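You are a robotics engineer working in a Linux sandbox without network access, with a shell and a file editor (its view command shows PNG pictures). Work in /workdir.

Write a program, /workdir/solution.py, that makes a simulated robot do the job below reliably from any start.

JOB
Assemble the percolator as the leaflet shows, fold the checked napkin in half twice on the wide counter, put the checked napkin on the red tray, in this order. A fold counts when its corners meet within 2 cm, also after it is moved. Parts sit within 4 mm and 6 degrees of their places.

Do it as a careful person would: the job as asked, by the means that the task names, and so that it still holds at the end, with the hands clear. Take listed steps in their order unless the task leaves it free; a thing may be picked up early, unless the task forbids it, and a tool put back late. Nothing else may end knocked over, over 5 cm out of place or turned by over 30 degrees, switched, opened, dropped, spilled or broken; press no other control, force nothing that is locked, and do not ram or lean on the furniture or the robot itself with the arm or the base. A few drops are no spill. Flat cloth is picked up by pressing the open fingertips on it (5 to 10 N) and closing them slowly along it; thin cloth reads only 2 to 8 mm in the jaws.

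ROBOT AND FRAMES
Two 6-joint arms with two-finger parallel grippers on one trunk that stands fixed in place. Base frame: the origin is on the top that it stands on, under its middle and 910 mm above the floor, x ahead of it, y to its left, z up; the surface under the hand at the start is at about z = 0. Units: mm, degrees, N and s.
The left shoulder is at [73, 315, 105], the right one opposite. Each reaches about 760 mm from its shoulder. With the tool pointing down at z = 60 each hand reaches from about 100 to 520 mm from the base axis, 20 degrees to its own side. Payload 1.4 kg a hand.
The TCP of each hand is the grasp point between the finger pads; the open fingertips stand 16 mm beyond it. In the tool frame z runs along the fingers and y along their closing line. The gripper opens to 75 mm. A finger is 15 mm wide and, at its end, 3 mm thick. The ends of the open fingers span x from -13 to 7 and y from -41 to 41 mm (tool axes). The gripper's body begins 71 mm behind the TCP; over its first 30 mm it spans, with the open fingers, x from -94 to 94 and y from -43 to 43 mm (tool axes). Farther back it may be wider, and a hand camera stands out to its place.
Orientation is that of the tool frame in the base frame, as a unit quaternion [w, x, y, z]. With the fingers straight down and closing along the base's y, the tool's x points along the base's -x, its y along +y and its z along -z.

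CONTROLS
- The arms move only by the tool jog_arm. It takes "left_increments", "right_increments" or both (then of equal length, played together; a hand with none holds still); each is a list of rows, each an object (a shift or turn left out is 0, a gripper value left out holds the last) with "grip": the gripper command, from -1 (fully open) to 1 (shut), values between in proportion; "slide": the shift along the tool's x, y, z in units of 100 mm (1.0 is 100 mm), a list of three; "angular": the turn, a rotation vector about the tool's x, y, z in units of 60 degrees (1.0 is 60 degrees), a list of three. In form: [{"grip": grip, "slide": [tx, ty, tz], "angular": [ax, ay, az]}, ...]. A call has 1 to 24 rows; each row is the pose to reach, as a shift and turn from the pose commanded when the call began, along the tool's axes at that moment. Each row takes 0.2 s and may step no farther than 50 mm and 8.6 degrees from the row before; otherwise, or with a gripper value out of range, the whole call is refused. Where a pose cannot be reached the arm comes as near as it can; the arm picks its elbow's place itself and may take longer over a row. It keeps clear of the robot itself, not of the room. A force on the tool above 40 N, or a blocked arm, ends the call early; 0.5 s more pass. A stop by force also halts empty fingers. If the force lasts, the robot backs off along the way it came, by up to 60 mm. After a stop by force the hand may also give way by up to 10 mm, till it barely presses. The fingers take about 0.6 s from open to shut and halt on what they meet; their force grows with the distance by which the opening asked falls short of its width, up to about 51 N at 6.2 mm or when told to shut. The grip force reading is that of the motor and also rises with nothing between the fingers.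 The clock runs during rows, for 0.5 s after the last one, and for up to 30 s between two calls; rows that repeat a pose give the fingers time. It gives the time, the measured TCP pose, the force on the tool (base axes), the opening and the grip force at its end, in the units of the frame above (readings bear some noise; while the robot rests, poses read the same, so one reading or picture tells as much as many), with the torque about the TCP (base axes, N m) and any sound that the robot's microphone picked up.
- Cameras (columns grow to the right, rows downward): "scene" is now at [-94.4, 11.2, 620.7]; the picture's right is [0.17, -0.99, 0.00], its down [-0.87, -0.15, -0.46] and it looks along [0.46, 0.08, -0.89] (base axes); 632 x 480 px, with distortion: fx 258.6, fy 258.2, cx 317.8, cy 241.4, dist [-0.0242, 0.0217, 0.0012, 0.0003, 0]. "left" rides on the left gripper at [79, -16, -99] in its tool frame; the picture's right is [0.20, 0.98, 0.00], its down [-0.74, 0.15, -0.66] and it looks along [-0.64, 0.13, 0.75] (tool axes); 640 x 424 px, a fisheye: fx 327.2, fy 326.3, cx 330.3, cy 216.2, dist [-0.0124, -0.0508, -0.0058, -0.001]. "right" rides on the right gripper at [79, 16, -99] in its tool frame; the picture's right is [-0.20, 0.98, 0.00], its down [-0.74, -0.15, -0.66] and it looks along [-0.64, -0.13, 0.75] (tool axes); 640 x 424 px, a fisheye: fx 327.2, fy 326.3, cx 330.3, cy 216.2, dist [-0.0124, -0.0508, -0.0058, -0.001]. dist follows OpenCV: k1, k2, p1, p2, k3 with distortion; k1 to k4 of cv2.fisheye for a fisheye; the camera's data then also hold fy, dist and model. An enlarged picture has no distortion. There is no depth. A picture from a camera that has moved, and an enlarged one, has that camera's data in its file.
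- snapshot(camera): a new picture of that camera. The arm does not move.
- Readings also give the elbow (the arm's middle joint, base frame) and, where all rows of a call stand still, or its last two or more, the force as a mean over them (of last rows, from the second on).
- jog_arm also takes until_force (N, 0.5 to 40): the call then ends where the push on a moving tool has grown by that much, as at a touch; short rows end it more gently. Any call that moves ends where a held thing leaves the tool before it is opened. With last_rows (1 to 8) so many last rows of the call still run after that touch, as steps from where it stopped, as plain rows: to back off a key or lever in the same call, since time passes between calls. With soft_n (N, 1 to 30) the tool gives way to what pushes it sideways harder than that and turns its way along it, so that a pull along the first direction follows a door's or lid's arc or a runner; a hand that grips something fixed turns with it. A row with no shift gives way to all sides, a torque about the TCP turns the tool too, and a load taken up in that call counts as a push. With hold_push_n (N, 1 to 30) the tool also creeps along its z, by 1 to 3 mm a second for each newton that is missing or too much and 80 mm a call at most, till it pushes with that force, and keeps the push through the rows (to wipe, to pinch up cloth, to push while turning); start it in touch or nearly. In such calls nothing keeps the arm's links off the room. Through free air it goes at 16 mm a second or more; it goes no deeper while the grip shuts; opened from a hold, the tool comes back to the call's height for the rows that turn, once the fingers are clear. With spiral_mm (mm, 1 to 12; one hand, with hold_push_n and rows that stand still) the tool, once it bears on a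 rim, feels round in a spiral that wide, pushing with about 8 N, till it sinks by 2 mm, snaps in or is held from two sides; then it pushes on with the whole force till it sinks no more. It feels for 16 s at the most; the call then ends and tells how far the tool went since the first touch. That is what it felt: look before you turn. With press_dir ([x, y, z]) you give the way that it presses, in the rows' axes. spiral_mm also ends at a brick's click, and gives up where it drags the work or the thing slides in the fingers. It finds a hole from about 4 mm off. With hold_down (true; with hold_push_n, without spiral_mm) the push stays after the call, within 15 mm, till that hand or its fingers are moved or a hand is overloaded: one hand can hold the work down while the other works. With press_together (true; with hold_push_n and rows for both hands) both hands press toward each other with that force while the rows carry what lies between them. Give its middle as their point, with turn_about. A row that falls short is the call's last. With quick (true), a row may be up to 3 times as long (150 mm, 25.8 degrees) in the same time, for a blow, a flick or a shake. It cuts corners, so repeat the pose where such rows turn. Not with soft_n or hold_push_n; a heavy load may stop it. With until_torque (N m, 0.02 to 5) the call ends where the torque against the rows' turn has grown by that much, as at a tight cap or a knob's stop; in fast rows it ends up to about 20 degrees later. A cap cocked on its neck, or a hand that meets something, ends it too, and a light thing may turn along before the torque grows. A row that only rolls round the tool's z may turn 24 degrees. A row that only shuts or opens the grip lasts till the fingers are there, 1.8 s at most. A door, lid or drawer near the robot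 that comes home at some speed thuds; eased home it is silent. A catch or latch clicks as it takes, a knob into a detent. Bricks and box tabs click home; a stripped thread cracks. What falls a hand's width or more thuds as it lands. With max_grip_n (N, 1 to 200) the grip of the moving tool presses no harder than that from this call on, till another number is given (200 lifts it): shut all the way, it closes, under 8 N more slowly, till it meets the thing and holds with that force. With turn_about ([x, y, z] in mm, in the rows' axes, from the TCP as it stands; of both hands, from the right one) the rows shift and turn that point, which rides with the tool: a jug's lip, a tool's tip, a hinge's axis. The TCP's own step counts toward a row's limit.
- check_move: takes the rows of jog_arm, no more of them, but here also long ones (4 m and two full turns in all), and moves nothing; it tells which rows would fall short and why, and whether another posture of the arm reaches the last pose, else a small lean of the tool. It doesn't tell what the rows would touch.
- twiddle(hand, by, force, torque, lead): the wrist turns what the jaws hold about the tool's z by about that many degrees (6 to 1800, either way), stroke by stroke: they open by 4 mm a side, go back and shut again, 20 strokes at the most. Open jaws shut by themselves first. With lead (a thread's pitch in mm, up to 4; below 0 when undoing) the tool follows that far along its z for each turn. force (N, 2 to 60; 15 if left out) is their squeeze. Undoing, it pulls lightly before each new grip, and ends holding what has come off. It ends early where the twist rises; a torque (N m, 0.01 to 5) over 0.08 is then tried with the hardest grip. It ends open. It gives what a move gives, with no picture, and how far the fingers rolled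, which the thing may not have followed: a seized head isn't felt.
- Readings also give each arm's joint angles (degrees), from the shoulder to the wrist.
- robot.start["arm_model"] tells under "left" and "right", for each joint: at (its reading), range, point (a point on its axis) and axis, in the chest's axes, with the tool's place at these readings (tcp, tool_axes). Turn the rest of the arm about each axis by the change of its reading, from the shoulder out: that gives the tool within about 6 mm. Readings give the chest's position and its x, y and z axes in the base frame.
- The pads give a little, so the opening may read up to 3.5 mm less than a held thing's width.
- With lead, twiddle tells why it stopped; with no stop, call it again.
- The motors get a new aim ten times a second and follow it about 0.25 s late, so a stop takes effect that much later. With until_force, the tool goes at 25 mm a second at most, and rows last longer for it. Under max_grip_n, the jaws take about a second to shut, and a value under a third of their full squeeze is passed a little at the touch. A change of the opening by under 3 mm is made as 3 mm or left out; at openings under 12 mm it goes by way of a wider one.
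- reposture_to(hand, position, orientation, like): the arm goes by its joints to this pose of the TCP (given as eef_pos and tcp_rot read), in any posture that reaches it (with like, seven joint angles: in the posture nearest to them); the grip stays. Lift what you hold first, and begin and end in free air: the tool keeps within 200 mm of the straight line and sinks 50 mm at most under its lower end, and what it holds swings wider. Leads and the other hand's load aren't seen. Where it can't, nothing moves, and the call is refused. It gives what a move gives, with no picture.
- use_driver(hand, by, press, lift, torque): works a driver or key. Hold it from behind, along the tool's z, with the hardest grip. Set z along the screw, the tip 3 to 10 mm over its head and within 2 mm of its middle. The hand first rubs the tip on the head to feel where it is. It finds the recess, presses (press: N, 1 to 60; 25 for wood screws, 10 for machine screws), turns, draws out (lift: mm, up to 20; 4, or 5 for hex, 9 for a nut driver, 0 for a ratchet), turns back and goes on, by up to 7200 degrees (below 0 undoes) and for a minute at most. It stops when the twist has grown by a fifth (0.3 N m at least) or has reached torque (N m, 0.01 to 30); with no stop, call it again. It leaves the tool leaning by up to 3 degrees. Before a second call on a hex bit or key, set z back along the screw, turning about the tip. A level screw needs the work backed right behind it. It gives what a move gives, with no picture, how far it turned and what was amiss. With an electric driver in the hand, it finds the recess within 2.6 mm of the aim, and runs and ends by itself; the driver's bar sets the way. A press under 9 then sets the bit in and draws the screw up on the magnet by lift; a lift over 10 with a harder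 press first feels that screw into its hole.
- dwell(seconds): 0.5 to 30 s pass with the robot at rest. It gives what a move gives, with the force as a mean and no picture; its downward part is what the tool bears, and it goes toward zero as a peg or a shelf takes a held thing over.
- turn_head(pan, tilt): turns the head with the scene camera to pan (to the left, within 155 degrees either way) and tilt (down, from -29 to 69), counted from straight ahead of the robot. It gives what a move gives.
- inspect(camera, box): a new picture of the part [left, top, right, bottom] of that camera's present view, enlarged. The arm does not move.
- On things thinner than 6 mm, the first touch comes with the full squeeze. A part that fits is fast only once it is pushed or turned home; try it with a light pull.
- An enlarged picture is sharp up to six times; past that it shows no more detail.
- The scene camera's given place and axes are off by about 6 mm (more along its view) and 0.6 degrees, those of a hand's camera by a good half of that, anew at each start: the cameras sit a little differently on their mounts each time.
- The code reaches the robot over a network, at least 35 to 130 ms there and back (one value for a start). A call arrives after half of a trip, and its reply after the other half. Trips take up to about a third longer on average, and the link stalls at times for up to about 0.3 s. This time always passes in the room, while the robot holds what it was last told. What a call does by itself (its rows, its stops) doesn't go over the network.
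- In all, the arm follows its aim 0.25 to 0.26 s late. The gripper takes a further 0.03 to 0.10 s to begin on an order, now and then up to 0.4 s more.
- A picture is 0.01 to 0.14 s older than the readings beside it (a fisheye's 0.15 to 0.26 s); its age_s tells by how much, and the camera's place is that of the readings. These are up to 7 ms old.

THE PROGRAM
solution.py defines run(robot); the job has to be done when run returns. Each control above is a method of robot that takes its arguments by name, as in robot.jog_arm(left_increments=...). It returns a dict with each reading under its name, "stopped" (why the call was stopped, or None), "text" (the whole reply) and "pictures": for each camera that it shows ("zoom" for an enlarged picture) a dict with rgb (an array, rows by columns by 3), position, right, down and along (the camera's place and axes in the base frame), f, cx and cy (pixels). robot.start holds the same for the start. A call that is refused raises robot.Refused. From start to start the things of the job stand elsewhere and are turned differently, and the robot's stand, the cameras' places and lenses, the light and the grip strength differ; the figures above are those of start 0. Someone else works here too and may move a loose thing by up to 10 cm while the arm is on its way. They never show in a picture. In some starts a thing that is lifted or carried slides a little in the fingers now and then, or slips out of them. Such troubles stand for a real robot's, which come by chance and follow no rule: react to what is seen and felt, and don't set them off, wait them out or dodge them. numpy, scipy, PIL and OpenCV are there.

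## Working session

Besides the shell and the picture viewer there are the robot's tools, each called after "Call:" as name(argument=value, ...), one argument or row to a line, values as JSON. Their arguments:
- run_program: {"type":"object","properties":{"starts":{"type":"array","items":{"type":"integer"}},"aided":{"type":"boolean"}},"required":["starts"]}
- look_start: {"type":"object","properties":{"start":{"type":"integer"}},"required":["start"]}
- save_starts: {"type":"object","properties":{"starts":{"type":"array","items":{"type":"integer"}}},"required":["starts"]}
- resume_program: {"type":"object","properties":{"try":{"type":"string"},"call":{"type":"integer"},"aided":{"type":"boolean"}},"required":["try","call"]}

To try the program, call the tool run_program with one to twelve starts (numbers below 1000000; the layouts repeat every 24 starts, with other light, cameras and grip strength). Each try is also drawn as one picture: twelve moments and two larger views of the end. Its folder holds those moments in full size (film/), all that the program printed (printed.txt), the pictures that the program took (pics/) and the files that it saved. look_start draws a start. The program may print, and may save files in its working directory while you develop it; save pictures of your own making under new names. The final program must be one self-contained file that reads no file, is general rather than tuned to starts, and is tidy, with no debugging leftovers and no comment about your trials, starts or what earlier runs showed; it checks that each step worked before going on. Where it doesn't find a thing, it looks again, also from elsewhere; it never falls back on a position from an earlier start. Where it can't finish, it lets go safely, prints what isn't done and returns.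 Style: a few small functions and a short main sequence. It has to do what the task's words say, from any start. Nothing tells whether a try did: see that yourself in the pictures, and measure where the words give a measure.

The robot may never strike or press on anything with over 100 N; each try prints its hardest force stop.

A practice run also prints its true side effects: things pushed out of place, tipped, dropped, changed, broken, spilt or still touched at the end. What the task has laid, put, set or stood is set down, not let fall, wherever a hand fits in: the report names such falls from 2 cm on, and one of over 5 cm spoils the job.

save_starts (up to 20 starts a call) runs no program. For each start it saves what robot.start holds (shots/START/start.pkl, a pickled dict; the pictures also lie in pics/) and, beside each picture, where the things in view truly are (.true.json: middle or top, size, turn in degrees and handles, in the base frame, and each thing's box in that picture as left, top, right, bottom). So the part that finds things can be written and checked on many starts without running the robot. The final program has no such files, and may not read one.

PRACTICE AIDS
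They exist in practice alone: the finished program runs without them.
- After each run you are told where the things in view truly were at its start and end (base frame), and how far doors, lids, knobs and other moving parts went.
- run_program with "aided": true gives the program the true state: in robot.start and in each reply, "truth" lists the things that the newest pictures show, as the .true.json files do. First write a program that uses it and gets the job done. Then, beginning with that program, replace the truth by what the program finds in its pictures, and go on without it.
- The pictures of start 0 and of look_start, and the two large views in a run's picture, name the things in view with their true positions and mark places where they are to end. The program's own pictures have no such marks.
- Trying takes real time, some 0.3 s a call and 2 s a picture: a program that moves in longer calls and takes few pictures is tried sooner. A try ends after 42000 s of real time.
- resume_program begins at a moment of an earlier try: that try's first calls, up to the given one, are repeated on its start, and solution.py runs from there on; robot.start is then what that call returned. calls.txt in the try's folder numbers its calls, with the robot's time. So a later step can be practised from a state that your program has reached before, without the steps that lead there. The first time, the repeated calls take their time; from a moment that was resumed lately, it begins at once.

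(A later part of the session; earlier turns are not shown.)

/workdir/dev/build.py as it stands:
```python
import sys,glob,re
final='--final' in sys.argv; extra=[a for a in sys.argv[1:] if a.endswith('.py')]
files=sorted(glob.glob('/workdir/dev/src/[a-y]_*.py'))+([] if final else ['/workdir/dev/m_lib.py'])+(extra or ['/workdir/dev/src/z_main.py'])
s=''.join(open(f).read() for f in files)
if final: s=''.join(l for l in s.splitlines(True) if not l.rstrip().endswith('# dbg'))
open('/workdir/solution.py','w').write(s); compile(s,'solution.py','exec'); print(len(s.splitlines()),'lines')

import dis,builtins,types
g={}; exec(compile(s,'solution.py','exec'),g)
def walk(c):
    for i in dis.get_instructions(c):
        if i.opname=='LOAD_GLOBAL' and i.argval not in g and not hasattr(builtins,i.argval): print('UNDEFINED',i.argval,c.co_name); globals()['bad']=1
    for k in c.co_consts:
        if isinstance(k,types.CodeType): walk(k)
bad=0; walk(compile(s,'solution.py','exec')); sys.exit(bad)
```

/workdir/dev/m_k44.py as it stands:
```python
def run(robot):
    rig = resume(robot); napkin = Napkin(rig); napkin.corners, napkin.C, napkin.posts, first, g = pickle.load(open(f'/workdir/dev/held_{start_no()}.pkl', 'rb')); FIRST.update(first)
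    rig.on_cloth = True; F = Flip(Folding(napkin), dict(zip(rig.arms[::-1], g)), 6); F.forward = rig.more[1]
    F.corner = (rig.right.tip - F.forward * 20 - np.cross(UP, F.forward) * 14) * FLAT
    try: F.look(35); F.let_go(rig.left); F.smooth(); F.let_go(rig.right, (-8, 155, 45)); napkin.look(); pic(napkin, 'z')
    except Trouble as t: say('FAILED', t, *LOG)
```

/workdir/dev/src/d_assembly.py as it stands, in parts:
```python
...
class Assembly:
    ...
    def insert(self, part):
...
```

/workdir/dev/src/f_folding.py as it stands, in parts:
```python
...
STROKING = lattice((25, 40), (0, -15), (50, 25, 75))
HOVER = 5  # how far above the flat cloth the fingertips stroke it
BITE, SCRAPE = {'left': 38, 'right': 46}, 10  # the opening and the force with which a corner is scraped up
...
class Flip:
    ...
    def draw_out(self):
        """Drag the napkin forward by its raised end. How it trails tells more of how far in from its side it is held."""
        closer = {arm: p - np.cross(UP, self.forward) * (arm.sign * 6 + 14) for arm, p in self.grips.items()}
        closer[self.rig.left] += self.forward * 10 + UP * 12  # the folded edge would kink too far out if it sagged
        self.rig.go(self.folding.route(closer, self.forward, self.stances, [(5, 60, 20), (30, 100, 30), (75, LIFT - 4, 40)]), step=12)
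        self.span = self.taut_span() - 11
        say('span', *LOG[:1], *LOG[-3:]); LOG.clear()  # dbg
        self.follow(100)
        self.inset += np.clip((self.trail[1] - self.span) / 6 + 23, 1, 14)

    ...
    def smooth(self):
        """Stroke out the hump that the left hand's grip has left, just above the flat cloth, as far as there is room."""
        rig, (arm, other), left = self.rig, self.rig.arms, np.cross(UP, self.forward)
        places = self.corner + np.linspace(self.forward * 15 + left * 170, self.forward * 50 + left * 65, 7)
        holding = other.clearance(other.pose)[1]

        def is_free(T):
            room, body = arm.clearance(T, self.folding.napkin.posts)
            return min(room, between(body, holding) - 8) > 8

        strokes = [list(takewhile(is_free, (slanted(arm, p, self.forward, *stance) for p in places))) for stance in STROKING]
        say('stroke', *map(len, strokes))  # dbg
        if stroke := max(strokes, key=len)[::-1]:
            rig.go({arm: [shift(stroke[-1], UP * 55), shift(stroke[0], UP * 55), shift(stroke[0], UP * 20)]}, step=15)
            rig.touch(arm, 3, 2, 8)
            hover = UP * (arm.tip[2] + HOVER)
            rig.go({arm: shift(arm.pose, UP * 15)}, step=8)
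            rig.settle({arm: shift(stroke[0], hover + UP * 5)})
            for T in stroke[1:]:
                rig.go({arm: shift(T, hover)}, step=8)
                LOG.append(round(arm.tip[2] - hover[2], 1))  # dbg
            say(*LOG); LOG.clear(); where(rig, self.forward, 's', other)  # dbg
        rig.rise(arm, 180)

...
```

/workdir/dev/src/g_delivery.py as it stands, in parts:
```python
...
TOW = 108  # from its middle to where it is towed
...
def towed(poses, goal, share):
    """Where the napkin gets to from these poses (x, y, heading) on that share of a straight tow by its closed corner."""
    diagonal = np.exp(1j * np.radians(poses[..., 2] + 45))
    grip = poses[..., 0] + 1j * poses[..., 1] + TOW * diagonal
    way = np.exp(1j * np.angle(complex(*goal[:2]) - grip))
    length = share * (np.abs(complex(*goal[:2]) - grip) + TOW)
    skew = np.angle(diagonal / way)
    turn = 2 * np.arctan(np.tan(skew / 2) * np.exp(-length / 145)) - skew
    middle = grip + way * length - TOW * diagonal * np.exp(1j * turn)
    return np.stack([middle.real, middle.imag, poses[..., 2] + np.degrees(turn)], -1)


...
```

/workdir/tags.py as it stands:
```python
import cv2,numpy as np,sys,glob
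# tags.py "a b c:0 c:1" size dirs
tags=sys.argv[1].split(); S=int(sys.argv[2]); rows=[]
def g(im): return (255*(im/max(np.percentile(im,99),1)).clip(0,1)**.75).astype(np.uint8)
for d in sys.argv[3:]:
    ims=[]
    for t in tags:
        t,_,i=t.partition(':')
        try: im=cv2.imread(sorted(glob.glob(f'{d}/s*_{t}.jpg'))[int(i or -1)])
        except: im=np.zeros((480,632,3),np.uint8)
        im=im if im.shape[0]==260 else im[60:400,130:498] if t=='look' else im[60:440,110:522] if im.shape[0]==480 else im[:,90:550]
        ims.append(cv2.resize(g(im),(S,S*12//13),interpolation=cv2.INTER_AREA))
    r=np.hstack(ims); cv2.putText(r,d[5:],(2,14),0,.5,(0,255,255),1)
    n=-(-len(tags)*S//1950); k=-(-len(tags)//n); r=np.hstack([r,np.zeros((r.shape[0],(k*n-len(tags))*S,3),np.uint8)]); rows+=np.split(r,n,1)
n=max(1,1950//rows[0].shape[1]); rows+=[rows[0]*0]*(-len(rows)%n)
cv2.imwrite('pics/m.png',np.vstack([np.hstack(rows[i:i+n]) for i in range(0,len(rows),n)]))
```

View /workdir/pics/m.png

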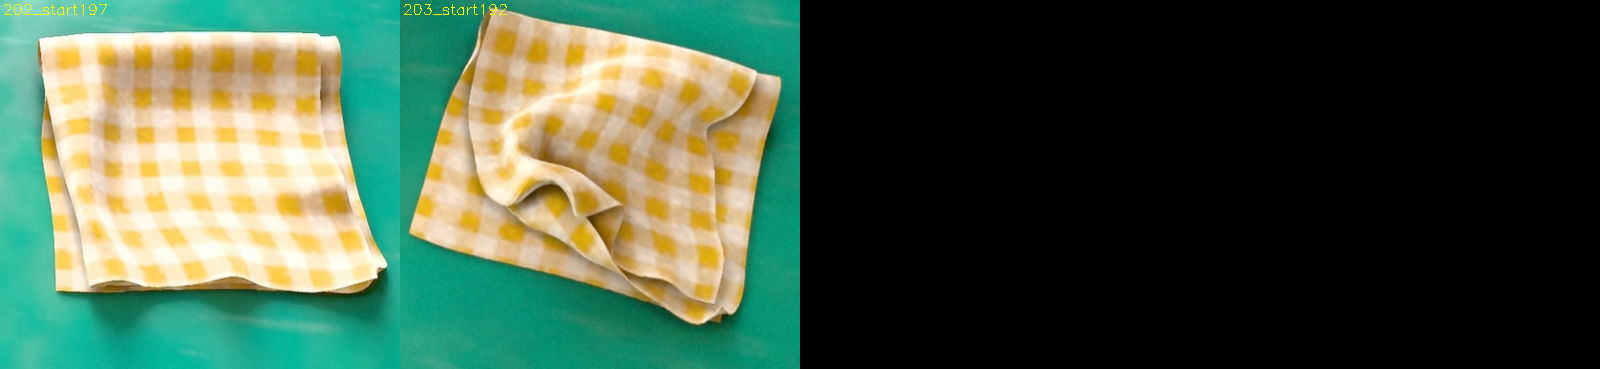

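```bash
cd /workdir && python3 - <<'E'
import sys; sys.path.insert(0,'dev'); from ed import sub
sub('f_folding.py',"np.linspace(self.forward * 15 + left * 170, self.forward * 50 + left * 65, 7)","np.linspace(self.forward * 10 + left * 168, self.forward * 75 + left * 60, 7)",
"/ 6 + 23, 1, 14)","/ 6 + 26, 3, 16)")
E
grep -n -i -E "stop|block" runs/198_start301/calls.txt runs/198_start309/calls.txt runs/198_start311/calls.txt runs/198_start306/calls.txt | cut -c1-170; grep -v jog_arm runs/198_start301/calls.txt | tail -16 | cut -c1-40 | tr '\n' ';'; echo; grep -v jog_arm runs/198_start309/calls.txt | awk '{printf "%s%s ", $1, substr($4,1,1)}'; echo; ls runs/198_start309/pics | grep png | sed 's/_\(.\).*/\1/' | tr '\n' ' '
```

```text
373 476.7 s inspect;376 484.4 s snapshot;404 515.7 s inspect;407 522.4 s snapshot;417 534.8 s inspect;418 534.9 s inspect;419 535.2 s inspect;420 535.3 s inspect;421 535.4 s inspect;422 535.5 s inspect;425 542.3 s snapshot;446 564.6 s inspect;449 571.5 s snapshot;480 605.0 s inspect;483 609.1 s snapshot;497 641.2 s inspect;
4i 7s 8s 10s 14i 15i 18i 20i 22i 29i 31i 33i 35i 37i 44i 48i 51i 53i 56i 63i 65i 67i 71i 73i 75i 77i 80i 85i 89i 92i 94i 96i 103i 105i 107i 109i 111i 118i 122i 125i 127i 131i 134i 136i 138i 145i 147i 149i 155i 159i 162i 164i 166i 170i 174i 176i 178i 180i 182i 195i 196i 197i 200s 243i 246s 247s 248s 250s 251s 282i 283i 284i 285i 288s 337i 340s 342s 346s 358s 362s 364s 369s 384s 394i 398i 405i 410i 413i 418i 426i 429i 430i 431i 432i 433i 434i 437s 474i 477s 516i 519s 554i 557s 572i 575s 597i 
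000l 000r 000s 005z 008l 009l 012l 017z 018z 022z 024z 026z 034z 037z 039z 041z 043z 052z 057z 060z 063z 066z 075z 077z 079z 084z 086z 088z 090z 094z 100z 105z 108z 111z 113z 121z 123z 126z 128z 130z 138z 143z 147z 149z 154z 157z 159z 161z 169z 172z 174z 180z 185z 188z 191z 193z 197z 202z 204z 206z 208z 210z 225z 226z 227z 230r 277z 280r 281l 282r 285l 286r 320z 321z 322z 323z 327r 378z 382r 384r 388r 401r 405l 407l 412l 428l 439z 443z 450z 456z 459z 464z 473z 476z 477z 478z 479z 480z 481z 484r 523z 526l 566z 569l 605z 608l 624z 627l 650z 
```

```bash
cd /workdir && python3 - <<'E'
import sys; sys.path.insert(0,'dev'); from ed import sub
sub('g_delivery.py',"length = share * (np.abs(complex(*goal[:2]) - grip) + TOW)","length = share * (np.abs(complex(*goal[:2]) - grip) + TOW - 10)  # lifting the corner draws it on as well")
E
python3 dev/build.py dev/m_k44.py
```

```text
1882 lines
```

Call:
resume_program(
  try="184_start192",
  call=246,
  aided=true,
)

```text
start 192: the program ran to its end; ended at 359 s after 21 calls; force stops 0; side effects: none; picture: runs/204_start192/film.png
truly, at the start (base frame, mm): percolator middle [365.0, 108.0, 58.0], turned 176.0 degrees; pump stem middle [224.0, 380.0, 56.0], turned 122.0 degrees; coil spring middle [305.0, 354.0, 12.0], turned 122.0 degrees; coffee strainer middle [285.0, 269.0, 22.0], turned 122.0 degrees; spreader disc middle [397.0, 338.0, 10.0], turned 122.0 degrees; percolator lid middle [326.0, 440.0, 24.0], turned 122.0 degrees; checked napkin middle [422.0, -206.0, 0.0], its own corners [[238.0, -36.0, 1.0], [255.0, -379.0, 1.0], [597.0, -368.0, 1.0], [579.0, -26.0, 1.0]], 100% lying open; wide counter top [400.0, 70.0, 0.0], turned -90.0 degrees; red tray top [307.0, 360.0, 4.0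], turned 122.0 degrees; red tray middle [307.0, 360.0, 6.0], turned 122.0 degrees; microwave door middle [481.0, -493.0, 144.0], turned to 0.0 degrees (shut 0.0, open 100.0); microwave time dial middle [236.0, -468.0, 149.0], turned to 0.0 degrees (shut 0.0, open 330.0); microwave stop button middle [258.0, -477.0, 47.0], slid to -0.0 (shut 0.0, open 2.0); microwave start button middle [214.0, -477.0, 47.0], slid to -0.0 (shut 0.0, open 2.0); orange t-shirt middle [195.0, 794.0, 2.0], its own corners (two of the hem, then the upper outer ends) [[362.0, 1025.0, 2.0], [29.0, 1025.0, 2.0], [-57.0, 679.0, 3.0], [447.0, 679.0, 3.0]], the middle of its top edge [195.0, 591.0, 2.0], 100% lying open; microwave turntable middle [472.0, -663.0, 49.0], turned to 0.0 degrees (shut 0.0, open 90.0)
truly, at the end (base frame, mm): percolator middle [365.0, 108.0, 58.0], turned 176.0 degrees; pump stem middle [224.0, 380.0, 56.0], turned 122.0 degrees; coil spring middle [305.0, 354.0, 12.0], turned 122.0 degrees; coffee strainer middle [285.0, 269.0, 22.0], turned 122.0 degrees; spreader disc middle [397.0, 338.0, 10.0], turned 122.0 degrees; percolator lid middle [326.0, 440.0, 24.0], turned 122.0 degrees; checked napkin middle [325.0, -188.0, 4.0], its own corners [[239.0, -249.0, 6.0], [243.0, -256.0, 1.0], [237.0, -252.0, 1.0], [239.0, -251.0, 13.0]], 27% lying open; wide counter top [400.0, 70.0, 0.0], turned -90.0 degrees; red tray top [307.0, 360.0, 4.0], turned 122.0 degrees; microwave time dial middle [236.0, -468.0, 149.0], turned to 0.0 degrees (shut 0.0, open 330.0); microwave door middle [481.0, -493.0, 144.0], turned to 0.0 degrees (shut 0.0, open 100.0); microwave stop button middle [258.0, -477.0, 47.0], slid to -0.0 (shut 0.0, open 2.0); microwave start button middle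 [214.0, -477.0, 47.0], slid to -0.0 (shut 0.0, open 2.0); red tray middle [307.0, 360.0, 6.0], turned 122.0 degrees; glass dish middle [425.0, -678.0, 296.0], turned 180.0 degrees
truly, parts that move: microwave door turns from 0 (shut) to 100 (open) degrees: 0 at the start, 0 to 0 on the way, 0 at the end; microwave time dial turns from 0 (shut) to 330 (open) degrees: 0 at the start, 0 to 0 on the way, 0 at the end; microwave stop button slides from 0 (shut) to 2 (open) mm: -0 at the start, -0 to -0 on the way, -0 at the end; microwave start button slides from 0 (shut) to 2 (open) mm: -0 at the start, -0 to -0 on the way, -0 at the end; microwave turntable turns from 0 (shut) to 90 (open) degrees: 0 at the start, 0 to 0 on the way, 0 at the end; toaster cancel button slides from 0 (shut) to 2 (open) mm: -0 at the start, -0 to -0 on the way, -0 at the end; toaster browning dial turns from 0 (shut) to 250 (open) degrees: 100 at the start, 100 to 100 on the way, 100 at the end
```

```bash
cd /workdir && for d in runs/204_*; do tail -n +2 $d/out.txt | cut -c1-160; done; python3 tags.py "z" 400 runs/204_*
```

```text
p [-13,11,16] [-16,14,12] [-7,-2] N [0,0]
stroke 2 2 3 6 0 4 3 3 2 6 0 4
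touch left -0.63
-4@282:20,14=-1,-1 -2.00 -1.10 0.90 -0.50 0.20
s [-13,11,17] [-16,14,13] [-7,-2] N [0,0]
p [-2,3,5] [-2,1,12] [-6,-3] N [37,-33]
look [ 337. -189.] -13 [168. 175.] gaps 9 6 7 7 14 12 [[-1,3],[4,-3],[-2,-1],[-1,1]] z 24 # 20
```

View /workdir/pics/m.png

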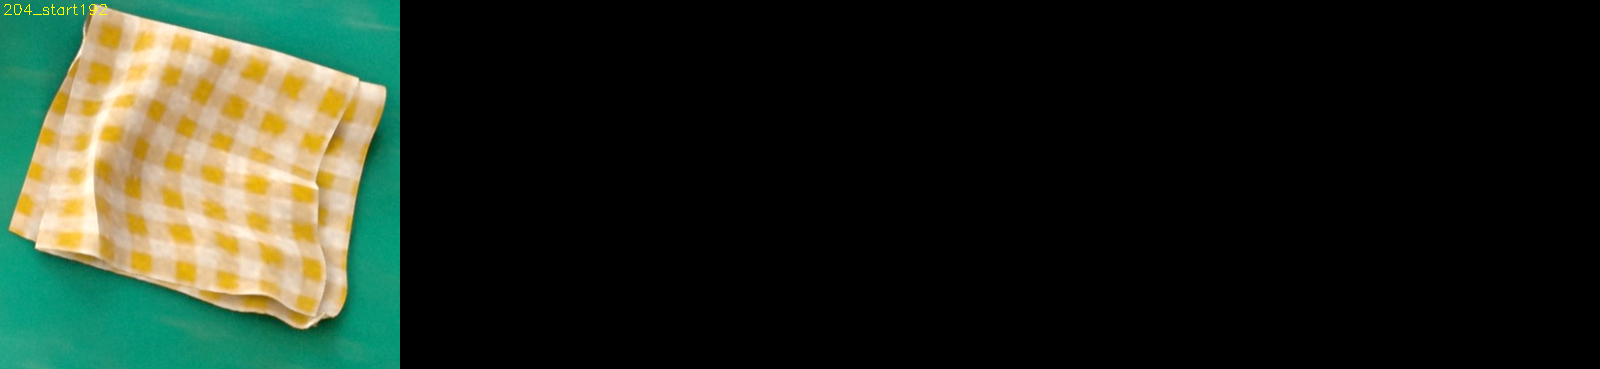

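```bash
cd /workdir && sed -i 's/^HOVER = 5 /HOVER = 6.5 /' dev/src/f_folding.py && python3 dev/build.py --final && cp solution.py dev/final_205.py && python3 -c "import solution" && diff solution.py dev/final_198.py | grep '^<' | cut -c3-170
```

```text
1678 lines
from itertools import takewhile
STROKING = lattice((25, 40), (0, -15), (50, 25, 75))
HOVER = 6.5  # how far above the flat cloth the fingertips stroke it
def between(a, b):
    """The room between two hands, each given as balls (x, y, z, radius)."""
    a, b = a[..., None, :], b[..., None, :, :]
    return np.min(norm(a[..., :3] - b[..., :3]) - a[..., 3] - b[..., 3], (-2, -1))


    apart = between(bodies[0][:, None], bodies[1])
        self.inset += np.clip((self.trail[1] - self.span) / 6 + 26, 3, 16)
    def let_go(self, arm, *onward):
        """Open the hand a little, draw it off its corner, and take it on through the further steps."""
        rig.go({arm: shift(arm.pose, 9 * upper_side(arm.pose))}, step=4, width=20)
        points = {other: other.tip + np.cross(UP, self.forward) * other.sign * 28 for other in rig.arms}
        rig.go({arm: self.folding.route(points, self.forward, self.stances, [(-35, 0, 30), (-38, 35, 30), *onward])[arm]}, step=10)

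    def smooth(self):
        """Stroke out the hump that the left hand's grip has left, just above the flat cloth, as far as there is room."""
        rig, (arm, other), left = self.rig, self.rig.arms, np.cross(UP, self.forward)
        places = self.corner + np.linspace(self.forward * 10 + left * 168, self.forward * 75 + left * 60, 7)
        holding = other.clearance(other.pose)[1]

        def is_free(T):
            room, body = arm.clearance(T, self.folding.napkin.posts)
            return min(room, between(body, holding) - 8) > 8

        strokes = [list(takewhile(is_free, (slanted(arm, p, self.forward, *stance) for p in places))) for stance in STROKING]
        if stroke := max(strokes, key=len)[::-1]:
            rig.go({arm: [shift(stroke[-1], UP * 55), shift(stroke[0], UP * 55), shift(stroke[0], UP * 20)]}, step=15)
            rig.touch(arm, 3, 2, 8)
            hover = UP * (arm.tip[2] + HOVER)
            rig.go({arm: shift(arm.pose, UP * 15)}, step=8)
            rig.settle({arm: shift(stroke[0], hover + UP * 5)})
            for T in stroke[1:]:
                rig.go({arm: shift(T, hover)}, step=8)
        rig.rise(arm, 180)
        self.let_go(self.rig.left)
        self.smooth()
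        self.let_go(self.rig.right, (-8, 155, 45))
    length = share * (np.abs(complex(*goal[:2]) - grip) + TOW - 10)  # lifting the corner draws it on as well
```

Call:
run_program(
  starts=[312,313,314,315,316,317,318,319,320,321,322,323],
)

```text
start 312: the program ran to its end; ended at 737 s after 573 calls; force stops 0; side effects: none; picture: runs/205_start312/film.png
truly, at the start (base frame, mm): percolator middle [365.0, 108.0, 58.0], turned 176.0 degrees; pump stem middle [224.0, 380.0, 56.0], turned 122.0 degrees; coil spring middle [305.0, 354.0, 12.0], turned 122.0 degrees; coffee strainer middle [285.0, 269.0, 22.0], turned 122.0 degrees; spreader disc middle [397.0, 338.0, 10.0], turned 122.0 degrees; percolator lid middle [326.0, 440.0, 24.0], turned 122.0 degrees; checked napkin middle [422.0, -206.0, 0.0], its own corners [[238.0, -36.0, 1.0], [255.0, -379.0, 1.0], [597.0, -368.0, 1.0], [579.0, -26.0, 1.0]], 100% lying open; wide counter top [400.0, 70.0, 0.0], turned -90.0 degrees; red tray top [307.0, 360.0, 4.0], turned 122.0 degrees; red tray middle [307.0, 360.0, 6.0], turned 122.0 degrees; microwave door middle [481.0, -493.0, 144.0], turned to 0.0 degrees (shut 0.0, open 100.0); microwave time dial middle [236.0, -468.0, 149.0], turned to 0.0 degrees (shut 0.0, open 330.0); microwave stop button middle [258.0, -477.0, 47.0], slid to -0.0 (shut 0.0, open 2.0); microwave start button middle [214.0, -477.0, 47.0], slid to -0.0 (shut 0.0, open 2.0); orange t-shirt middle [195.0, 794.0, 2.0], its own corners (two of the hem, then the upper outer ends) [[362.0, 1025.0, 2.0], [29.0, 1025.0, 2.0], [-57.0, 679.0, 3.0], [447.0, 679.0, 3.0]], the middle of its top edge [195.0, 591.0, 2.0], 100% lying open; microwave turntable middle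 [472.0, -663.0, 49.0], turned to 0.0 degrees (shut 0.0, open 90.0)
truly, at the end (base frame, mm): percolator middle [366.0, 108.0, 58.0], turned 176.0 degrees; percolator lid middle [356.0, 108.0, 129.0], turned 61.0 degrees; checked napkin middle [298.0, 347.0, 8.0], its own corners [[271.0, 240.0, 8.0], [281.0, 240.0, 5.0], [275.0, 239.0, 5.0], [265.0, 236.0, 7.0]], 26% lying open; wide counter top [400.0, 70.0, 0.0], turned -90.0 degrees; red tray top [306.0, 360.0, 4.0], turned 122.0 degrees; microwave time dial middle [236.0, -468.0, 149.0], turned to 0.0 degrees (shut 0.0, open 330.0); microwave door middle [481.0, -493.0, 144.0], turned to 0.0 degrees (shut 0.0, open 100.0); red tray middle [306.0, 360.0, 6.0], turned 122.0 degrees; microwave stop button middle [258.0, -477.0, 47.0], slid to -0.0 (shut 0.0, open 2.0); microwave start button middle [214.0, -477.0, 47.0], slid to -0.0 (shut 0.0, open 2.0); glass dish middle [425.0, -678.0, 296.0], turned 180.0 degrees
truly, parts that move: microwave door turns from 0 (shut) to 100 (open) degrees: 0 at the start, 0 to 0 on the way, 0 at the end; microwave time dial turns from 0 (shut) to 330 (open) degrees: 0 at the start, 0 to 0 on the way, 0 at the end; microwave stop button slides from 0 (shut) to 2 (open) mm: -0 at the start, -0 to -0 on the way, -0 at the end; microwave start button slides from 0 (shut) to 2 (open) mm: -0 at the start, -0 to -0 on the way, -0 at the end; microwave turntable turns from 0 (shut) to 90 (open) degrees: 0 at the start, 0 to 0 on the way, 0 at the end; toaster cancel button slides from 0 (shut) to 2 (open) mm: -0 at the start, -0 to -0 on the way, -0 at the end; toaster browning dial turns from 0 (shut) to 250 (open) degrees: 100 at the start, 100 to 100 on the way, 100 at the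 end

start 313: the program ran to its end; ended at 843 s after 599 calls; force stops 0; side effects: none; picture: runs/205_start313/film.png
truly, at the start (base frame, mm): percolator middle [271.0, 50.0, 58.0], turned -2.0 degrees; pump stem middle [380.0, 369.0, 56.0], turned 3.0 degrees; coil spring middle [319.0, 310.0, 12.0], turned 3.0 degrees; coffee strainer middle [254.0, 368.0, 22.0], turned 3.0 degrees; spreader disc middle [261.0, 237.0, 10.0], turned 3.0 degrees; percolator lid middle [385.0, 251.0, 24.0], turned 3.0 degrees; checked napkin middle [390.0, -229.0, 0.0], its own corners [[187.0, -82.0, 1.0], [245.0, -421.0, 1.0], [583.0, -370.0, 1.0], [525.0, -31.0, 1.0]], 100% lying open; wide counter top [400.0, 20.0, 0.0], turned -90.0 degrees; red tray top [324.0, 306.0, 4.0], turned 3.0 degrees; red tray middle [324.0, 306.0, 6.0], turned 3.0 degrees; microwave door middle [481.0, -543.0, 144.0], turned to 0.0 degrees (shut 0.0, open 100.0); microwave time dial middle [236.0, -518.0, 149.0], turned to 0.0 degrees (shut 0.0, open 330.0); microwave stop button middle [258.0, -527.0, 47.0], slid to -0.0 (shut 0.0, open 2.0); microwave start button middle [214.0, -527.0, 47.0], slid to -0.0 (shut 0.0, open 2.0); percolator leaflet middle [699.0, 154.0, 133.0], turned -96.0 degrees; splint basket middle [630.0, 630.0, 43.0], turned -180.0 degrees
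truly, at the end (base frame, mm): percolator middle [272.0, 49.0, 58.0], turned -1.0 degrees; percolator lid middle [281.0, 49.0, 129.0], turned -36.0 degrees; checked napkin middle [314.0, 307.0, 10.0], its own corners [[390.0, 242.0, 23.0], [385.0, 250.0, 5.0], [387.0, 244.0, 5.0], [398.0, 213.0, 21.0]], 28% lying open; wide counter top [400.0, 20.0, 0.0], turned -90.0 degrees; red tray top [324.0, 306.0, 4.0], turned 3.0 degrees; microwave time dial middle [236.0, -518.0, 149.0], turned to 0.0 degrees (shut 0.0, open 330.0); red tray middle [324.0, 306.0, 6.0], turned 3.0 degrees; microwave door middle [481.0, -543.0, 144.0], turned to 0.0 degrees (shut 0.0, open 100.0); microwave stop button middle [258.0, -527.0, 47.0], slid to -0.0 (shut 0.0, open 2.0); microwave start button middle [214.0, -527.0, 47.0], slid to -0.0 (shut 0.0, open 2.0)
truly, parts that move: microwave door turns from 0 (shut) to 100 (open) degrees: 0 at the start, 0 to 0 on the way, 0 at the end; microwave time dial turns from 0 (shut) to 330 (open) degrees: 0 at the start, 0 to 0 on the way, 0 at the end; microwave stop button slides from 0 (shut) to 2 (open) mm: -0 at the start, -0 to -0 on the way, -0 at the end; microwave start button slides from 0 (shut) to 2 (open) mm: -0 at the start, -0 to -0 on the way, -0 at the end; microwave turntable turns from 0 (shut) to 90 (open) degrees: 0 at the start, 0 to 0 on the way, 0 at the end; toaster cancel button slides from 0 (shut) to 2 (open) mm: -0 at the start, -0 to -0 on the way, -0 at the end; toaster browning dial turns from 0 (shut) to 250 (open) degrees: 100 at the start, 100 to 100 on the way, 100 at the end; back bar stool seat turns from -90 (shut) to 90 (open) degrees: 0 at the start, 0 to 0 on the way, 0 at the end
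Trying again: the napkin is not where it was seen

start 314: the program ran to its end; ended at 814 s after 598 calls; force stops 0; side effects: none; picture: runs/205_start314/film.png
truly, at the start (base frame, mm): percolator middle [431.0, 58.0, 58.0], turned 157.0 degrees; pump stem middle [255.0, 235.0, 56.0], turned 179.0 degrees; coil spring middle [320.0, 289.0, 12.0], turned 179.0 degrees; coffee strainer middle [381.0, 226.0, 22.0], turned 179.0 degrees; spreader disc middle [383.0, 358.0, 10.0], turned 179.0 degrees; percolator lid middle [259.0, 353.0, 24.0], turned 179.0 degrees; checked napkin middle [412.0, -269.0, 0.0], its own corners [[240.0, -87.0, 1.0], [234.0, -430.0, 1.0], [575.0, -442.0, 1.0], [582.0, -100.0, 1.0]], 100% lying open; wide counter top [400.0, 20.0, 0.0], turned -90.0 degrees; red tray top [316.0, 294.0, 4.0], turned 179.0 degrees; red tray middle [316.0, 294.0, 6.0], turned 179.0 degrees; microwave door middle [481.0, -543.0, 144.0], turned to 0.0 degrees (shut 0.0, open 100.0); microwave time dial middle [236.0, -518.0, 149.0], turned to 0.0 degrees (shut 0.0, open 330.0); microwave stop button middle [258.0, -527.0, 47.0], slid to -0.0 (shut 0.0, open 2.0); microwave start button middle [214.0, -527.0, 47.0], slid to -0.0 (shut 0.0, open 2.0); percolator leaflet middle [741.0, 104.0, 133.0], turned -89.0 degrees; splint basket middle [630.0, 630.0, 43.0], turned -180.0 degrees
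truly, at the end (base frame, mm): percolator middle [435.0, 56.0, 58.0], turned 156.0 degrees; percolator lid middle [426.0, 60.0, 129.0], turned 102.0 degrees; checked napkin middle [306.0, 288.0, 7.0], its own corners [[224.0, 203.0, 7.0], [244.0, 200.0, 5.0], [238.0, 205.0, 5.0], [225.0, 203.0, 6.0]], 26% lying open; wide counter top [400.0, 20.0, 0.0], turned -90.0 degrees; red tray top [316.0, 294.0, 4.0], turned 179.0 degrees; microwave time dial middle [236.0, -518.0, 149.0], turned to 0.0 degrees (shut 0.0, open 330.0); red tray middle [316.0, 294.0, 6.0], turned 179.0 degrees; microwave door middle [481.0, -543.0, 144.0], turned to 0.0 degrees (shut 0.0, open 100.0); microwave stop button middle [258.0, -527.0, 47.0], slid to -0.0 (shut 0.0, open 2.0); microwave start button middle [214.0, -527.0, 47.0], slid to -0.0 (shut 0.0, open 2.0)
truly, parts that move: microwave door turns from 0 (shut) to 100 (open) degrees: 0 at the start, 0 to 0 on the way, 0 at the end; microwave time dial turns from 0 (shut) to 330 (open) degrees: 0 at the start, 0 to 0 on the way, 0 at the end; microwave stop button slides from 0 (shut) to 2 (open) mm: -0 at the start, -0 to -0 on the way, -0 at the end; microwave start button slides from 0 (shut) to 2 (open) mm: -0 at the start, -0 to -0 on the way, -0 at the end; microwave turntable turns from 0 (shut) to 90 (open) degrees: 0 at the start, 0 to 0 on the way, 0 at the end; toaster cancel button slides from 0 (shut) to 2 (open) mm: -0 at the start, -0 to -0 on the way, -0 at the end; toaster browning dial turns from 0 (shut) to 250 (open) degrees: 100 at the start, 100 to 100 on the way, 100 at the end

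start 315: the program ran to its end; ended at 151 s after 120 calls; force stops 0; side effects: none; picture: runs/205_start315/film.png
truly, at the start (base frame, mm): percolator middle [441.0, 120.0, 58.0], turned -131.0 degrees; pump stem middle [281.0, 349.0, 56.0], turned -178.0 degrees; coil spring middle [343.0, 408.0, 12.0], turned -178.0 degrees; coffee strainer middle [407.0, 349.0, 22.0], turned -178.0 degrees; spreader disc middle [402.0, 480.0, 10.0], turned -178.0 degrees; percolator lid middle [278.0, 467.0, 24.0], turned -178.0 degrees; checked napkin middle [392.0, -166.0, 0.0], its own corners [[164.0, -63.0, 1.0], [288.0, -384.0, 1.0], [609.0, -266.0, 1.0], [486.0, 54.0, 1.0]], 100% lying open; wide counter top [400.0, 70.0, 0.0], turned -90.0 degrees; red tray top [339.0, 412.0, 4.0], turned -178.0 degrees; red tray middle [339.0, 412.0, 6.0], turned -178.0 degrees; microwave door middle [481.0, -493.0, 144.0], turned to 0.0 degrees (shut 0.0, open 100.0); microwave time dial middle [236.0, -468.0, 149.0], turned to 0.0 degrees (shut 0.0, open 330.0); microwave stop button middle [258.0, -477.0, 47.0], slid to -0.0 (shut 0.0, open 2.0); orange t-shirt middle [195.0, 794.0, 2.0], its own corners (two of the hem, then the upper outer ends) [[362.0, 1025.0, 2.0], [29.0, 1025.0, 2.0], [-57.0, 679.0, 3.0], [447.0, 679.0, 3.0]], the middle of its top edge [195.0, 591.0, 2.0], 100% lying open; microwave turntable middle [472.0, -663.0, 49.0], turned to 0.0 degrees (shut 0.0, open 90.0)
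truly, at the end (base frame, mm): percolator middle [441.0, 120.0, 58.0], turned -131.0 degrees; pump stem middle [434.0, 112.0, 56.0], turned 142.0 degrees; coil spring middle [348.0, 408.0, 11.0], turned -123.0 degrees; coffee strainer middle [407.0, 349.0, 22.0], turned -178.0 degrees; spreader disc middle [402.0, 480.0, 10.0], turned -178.0 degrees; percolator lid middle [273.0, 430.0, 24.0], turned 180.0 degrees; checked napkin middle [392.0, -166.0, 0.0], its own corners [[164.0, -63.0, 1.0], [288.0, -384.0, 1.0], [609.0, -266.0, 1.0], [486.0, 54.0, 1.0]], 100% lying open; wide counter top [400.0, 70.0, 0.0], turned -90.0 degrees; red tray top [338.0, 412.0, 4.0], turned -178.0 degrees; microwave time dial middle [236.0, -468.0, 149.0], turned to 0.0 degrees (shut 0.0, open 330.0); microwave door middle [481.0, -493.0, 144.0], turned to 0.0 degrees (shut 0.0, open 100.0); microwave stop button middle [258.0, -477.0, 47.0], slid to -0.0 (shut 0.0, open 2.0); red tray middle [338.0, 412.0, 6.0], turned -178.0 degrees; microwave start button middle [214.0, -477.0, 47.0], slid to -0.0 (shut 0.0, open 2.0); glass dish middle [425.0, -678.0, 296.0], turned 180.0 degrees
truly, parts that move: microwave door turns from 0 (shut) to 100 (open) degrees: 0 at the start, 0 to 0 on the way, 0 at the end; microwave time dial turns from 0 (shut) to 330 (open) degrees: 0 at the start, 0 to 0 on the way, 0 at the end; microwave stop button slides from 0 (shut) to 2 (open) mm: -0 at the start, -0 to -0 on the way, -0 at the end; microwave turntable turns from 0 (shut) to 90 (open) degrees: 0 at the start, 0 to 0 on the way, 0 at the end; microwave start button slides from 0 (shut) to 2 (open) mm: -0 at the start, -0 to -0 on the way, -0 at the end
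Trying again: stopped in row 8 (left hand): the held thing left the tool; the commanded pose is now the measured one
Trying again: the spring is not where it was seen
Trying again: the spring is not where it was seen
Trying again: the spring is not where it was seen
Trying again: the spring is not where it was seen
Stopping, as the spring is not where it was seen. Not done: assemble the percolator, fold the napkin, fold it again, put it on the tray.

start 316: the program ran to its end; ended at 687 s after 534 calls; force stops 0; side effects: none; picture: runs/205_start316/film.png
truly, at the start (base frame, mm): percolator middle [410.0, 139.0, 58.0], turned -155.0 degrees; pump stem middle [406.0, 322.0, 56.0], turned -88.0 degrees; coil spring middle [348.0, 385.0, 12.0], turned -88.0 degrees; coffee strainer middle [408.0, 449.0, 22.0], turned -88.0 degrees; spreader disc middle [276.0, 445.0, 10.0], turned -88.0 degrees; percolator lid middle [288.0, 321.0, 24.0], turned -88.0 degrees; checked napkin middle [375.0, -202.0, 0.0], its own corners [[186.0, -38.0, 1.0], [214.0, -380.0, 1.0], [555.0, -359.0, 1.0], [527.0, -17.0, 1.0]], 100% lying open; wide counter top [400.0, 20.0, 0.0], turned -90.0 degrees; red tray top [344.0, 381.0, 4.0], turned -88.0 degrees; red tray middle [344.0, 381.0, 6.0], turned -88.0 degrees; microwave door middle [481.0, -543.0, 144.0], turned to 0.0 degrees (shut 0.0, open 100.0); orange t-shirt middle [195.0, 744.0, 2.0], its own corners (two of the hem, then the upper outer ends) [[362.0, 975.0, 2.0], [29.0, 975.0, 2.0], [-57.0, 629.0, 3.0], [447.0, 629.0, 3.0]], the middle of its top edge [195.0, 541.0, 2.0], 100% lying open; microwave time dial middle [236.0, -518.0, 149.0], turned to 0.0 degrees (shut 0.0, open 330.0);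 microwave stop button middle [258.0, -527.0, 47.0], slid to -0.0 (shut 0.0, open 2.0); microwave start button middle [214.0, -527.0, 47.0], slid to -0.0 (shut 0.0, open 2.0); microwave turntable middle [472.0, -713.0, 49.0], turned to 0.0 degrees (shut 0.0, open 90.0)
truly, at the end (base frame, mm): percolator middle [410.0, 140.0, 58.0], turned -155.0 degrees; percolator lid middle [402.0, 136.0, 129.0], turned -139.0 degrees; checked napkin middle [334.0, 385.0, 9.0], its own corners [[289.0, 288.0, 9.0], [273.0, 293.0, 5.0], [268.0, 293.0, 5.0], [265.0, 292.0, 6.0]], 26% lying open; wide counter top [400.0, 20.0, 0.0], turned -90.0 degrees; red tray top [344.0, 381.0, 4.0], turned -88.0 degrees; microwave time dial middle [236.0, -518.0, 149.0], turned to 0.0 degrees (shut 0.0, open 330.0); microwave door middle [481.0, -543.0, 144.0], turned to 0.0 degrees (shut 0.0, open 100.0); red tray middle [344.0, 381.0, 6.0], turned -88.0 degrees; microwave stop button middle [258.0, -527.0, 47.0], slid to -0.0 (shut 0.0, open 2.0); microwave start button middle [214.0, -527.0, 47.0], slid to -0.0 (shut 0.0, open 2.0); glass dish middle [425.0, -728.0, 296.0], turned 180.0 degrees
truly, parts that move: microwave door turns from 0 (shut) to 100 (open) degrees: 0 at the start, 0 to 0 on the way, 0 at the end; microwave time dial turns from 0 (shut) to 330 (open) degrees: 0 at the start, 0 to 0 on the way, 0 at the end; microwave stop button slides from 0 (shut) to 2 (open) mm: -0 at the start, -0 to -0 on the way, -0 at the end; microwave start button slides from 0 (shut) to 2 (open) mm: -0 at the start, -0 to -0 on the way, -0 at the end; microwave turntable turns from 0 (shut) to 90 (open) degrees: 0 at the start, 0 to 0 on the way, 0 at the end; toaster cancel button slides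 from 0 (shut) to 2 (open) mm: -0 at the start, -0 to -0 on the way, -0 at the end; toaster browning dial turns from 0 (shut) to 250 (open) degrees: 100 at the start, 100 to 100 on the way, 100 at the end
Trying again: the lid is not where it was seen
Trying again: the lid is not where it was seen
Trying again: the lid is not where it was seen
Trying again: the lid is not where it was seen
Trying again: the lid is not where it was seen

start 317: the program ran to its end; ended at 689 s after 519 calls; force stops 0; side effects: none; picture: runs/205_start317/film.png
truly, at the start (base frame, mm): percolator middle [386.0, 98.0, 58.0], turned -168.0 degrees; pump stem middle [278.0, 461.0, 56.0], turned 86.0 degrees; coil spring middle [329.0, 393.0, 12.0], turned 86.0 degrees; coffee strainer middle [263.0, 336.0, 22.0], turned 86.0 degrees; spreader disc middle [394.0, 326.0, 10.0], turned 86.0 degrees; percolator lid middle [395.0, 450.0, 24.0], turned 86.0 degrees; checked napkin middle [353.0, -197.0, 0.0], its own corners [[136.0, -73.0, 1.0], [228.0, -403.0, 1.0], [560.0, -318.0, 1.0], [468.0, 12.0, 1.0]], 100% lying open; wide counter top [400.0, 70.0, 0.0], turned -90.0 degrees; red tray top [333.0, 397.0, 4.0], turned 86.0 degrees; red tray middle [333.0, 397.0, 6.0], turned 86.0 degrees; microwave door middle [481.0, -493.0, 144.0], turned to 0.0 degrees (shut 0.0, open 100.0); microwave time dial middle [236.0, -468.0, 149.0], turned to 0.0 degrees (shut 0.0, open 330.0); microwave stop button middle [258.0, -477.0, 47.0], slid to -0.0 (shut 0.0, open 2.0); orange t-shirt middle [195.0, 794.0, 2.0], its own corners (two of the hem, then the upper outer ends) [[362.0, 1025.0, 2.0], [29.0, 1025.0, 2.0], [-57.0, 679.0, 3.0], [447.0, 679.0, 3.0]],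 the middle of its top edge [195.0, 591.0, 2.0], 100% lying open; microwave start button middle [214.0, -477.0, 47.0], slid to -0.0 (shut 0.0, open 2.0); microwave turntable middle [472.0, -663.0, 49.0], turned to 0.0 degrees (shut 0.0, open 90.0)
truly, at the end (base frame, mm): percolator middle [386.0, 98.0, 58.0], turned -169.0 degrees; percolator lid middle [377.0, 96.0, 129.0], turned 30.0 degrees; checked napkin middle [330.0, 392.0, 8.0], its own corners [[265.0, 300.0, 13.0], [287.0, 291.0, 5.0], [276.0, 298.0, 5.0], [271.0, 296.0, 17.0]], 26% lying open; red tray top [333.0, 397.0, 4.0], turned 86.0 degrees; microwave time dial middle [236.0, -468.0, 149.0], turned to 0.0 degrees (shut 0.0, open 330.0); microwave door middle [481.0, -493.0, 144.0], turned to 0.0 degrees (shut 0.0, open 100.0); microwave stop button middle [258.0, -477.0, 47.0], slid to -0.0 (shut 0.0, open 2.0); glass dish middle [425.0, -678.0, 296.0], turned 180.0 degrees; microwave start button middle [214.0, -477.0, 47.0], slid to -0.0 (shut 0.0, open 2.0); red tray middle [333.0, 397.0, 6.0], turned 86.0 degrees
truly, parts that move: microwave door turns from 0 (shut) to 100 (open) degrees: 0 at the start, 0 to 0 on the way, 0 at the end; microwave time dial turns from 0 (shut) to 330 (open) degrees: 0 at the start, 0 to 0 on the way, 0 at the end; microwave stop button slides from 0 (shut) to 2 (open) mm: -0 at the start, -0 to -0 on the way, -0 at the end; microwave start button slides from 0 (shut) to 2 (open) mm: -0 at the start, -0 to -0 on the way, -0 at the end; microwave turntable turns from 0 (shut) to 90 (open) degrees: 0 at the start, 0 to 0 on the way, 0 at the end; toaster cancel button slides from 0 (shut) to 2 (open) mm: -0 at the start, -0 to -0 on the way, -0 at the end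; toaster browning dial turns from 0 (shut) to 250 (open) degrees: 100 at the start, 100 to 100 on the way, 100 at the end

start 318: the program ran to its end; ended at 667 s after 515 calls; force stops 0; side effects: none; picture: runs/205_start318/film.png
truly, at the start (base frame, mm): percolator middle [397.0, 113.0, 58.0], turned 34.0 degrees; pump stem middle [277.0, 458.0, 56.0], turned 101.0 degrees; coil spring middle [344.0, 405.0, 12.0], turned 101.0 degrees; coffee strainer middle [295.0, 333.0, 22.0], turned 101.0 degrees; spreader disc middle [425.0, 357.0, 10.0], turned 101.0 degrees; percolator lid middle [393.0, 478.0, 24.0], turned 101.0 degrees; checked napkin middle [400.0, -146.0, 0.0], its own corners [[220.0, 28.0, 1.0], [229.0, -316.0, 1.0], [571.0, -312.0, 1.0], [562.0, 31.0, 1.0]], 100% lying open; wide counter top [400.0, 70.0, 0.0], turned -90.0 degrees; red tray top [347.0, 410.0, 4.0], turned 101.0 degrees; red tray middle [347.0, 410.0, 6.0], turned 101.0 degrees; microwave door middle [481.0, -493.0, 144.0], turned to 0.0 degrees (shut 0.0, open 100.0); microwave time dial middle [236.0, -468.0, 149.0], turned to 0.0 degrees (shut 0.0, open 330.0); microwave stop button middle [258.0, -477.0, 47.0], slid to -0.0 (shut 0.0, open 2.0); microwave start button middle [214.0, -477.0, 47.0], slid to -0.0 (shut 0.0, open 2.0); orange t-shirt middle [195.0, 794.0, 2.0], its own corners (two of the hem, then the upper outer ends) [[362.0, 1025.0, 2.0], [29.0, 1025.0, 2.0], [-57.0, 679.0, 3.0], [447.0, 679.0, 3.0]], the middle of its top edge [195.0, 591.0, 2.0], 100% lying open; microwave turntable middle [472.0, -663.0, 49.0], turned to 0.0 degrees (shut 0.0, open 90.0)
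truly, at the end (base frame, mm): percolator middle [398.0, 112.0, 58.0], turned 34.0 degrees; percolator lid middle [406.0, 117.0, 129.0], turned 50.0 degrees; checked napkin middle [331.0, 418.0, 9.0], its own corners [[262.0, 341.0, 8.0], [265.0, 326.0, 5.0], [258.0, 333.0, 6.0], [263.0, 337.0, 15.0]], 26% lying open; wide counter top [400.0, 70.0, 0.0], turned -90.0 degrees; red tray top [347.0, 410.0, 4.0], turned 101.0 degrees; microwave time dial middle [236.0, -468.0, 149.0], turned to 0.0 degrees (shut 0.0, open 330.0); microwave door middle [481.0, -493.0, 144.0], turned to 0.0 degrees (shut 0.0, open 100.0); microwave stop button middle [258.0, -477.0, 47.0], slid to -0.0 (shut 0.0, open 2.0); microwave start button middle [214.0, -477.0, 47.0], slid to -0.0 (shut 0.0, open 2.0); red tray middle [347.0, 410.0, 6.0], turned 101.0 degrees; glass dish middle [425.0, -678.0, 296.0], turned 180.0 degrees; percolator leaflet middle [627.0, 272.0, 133.0], turned -90.0 degrees
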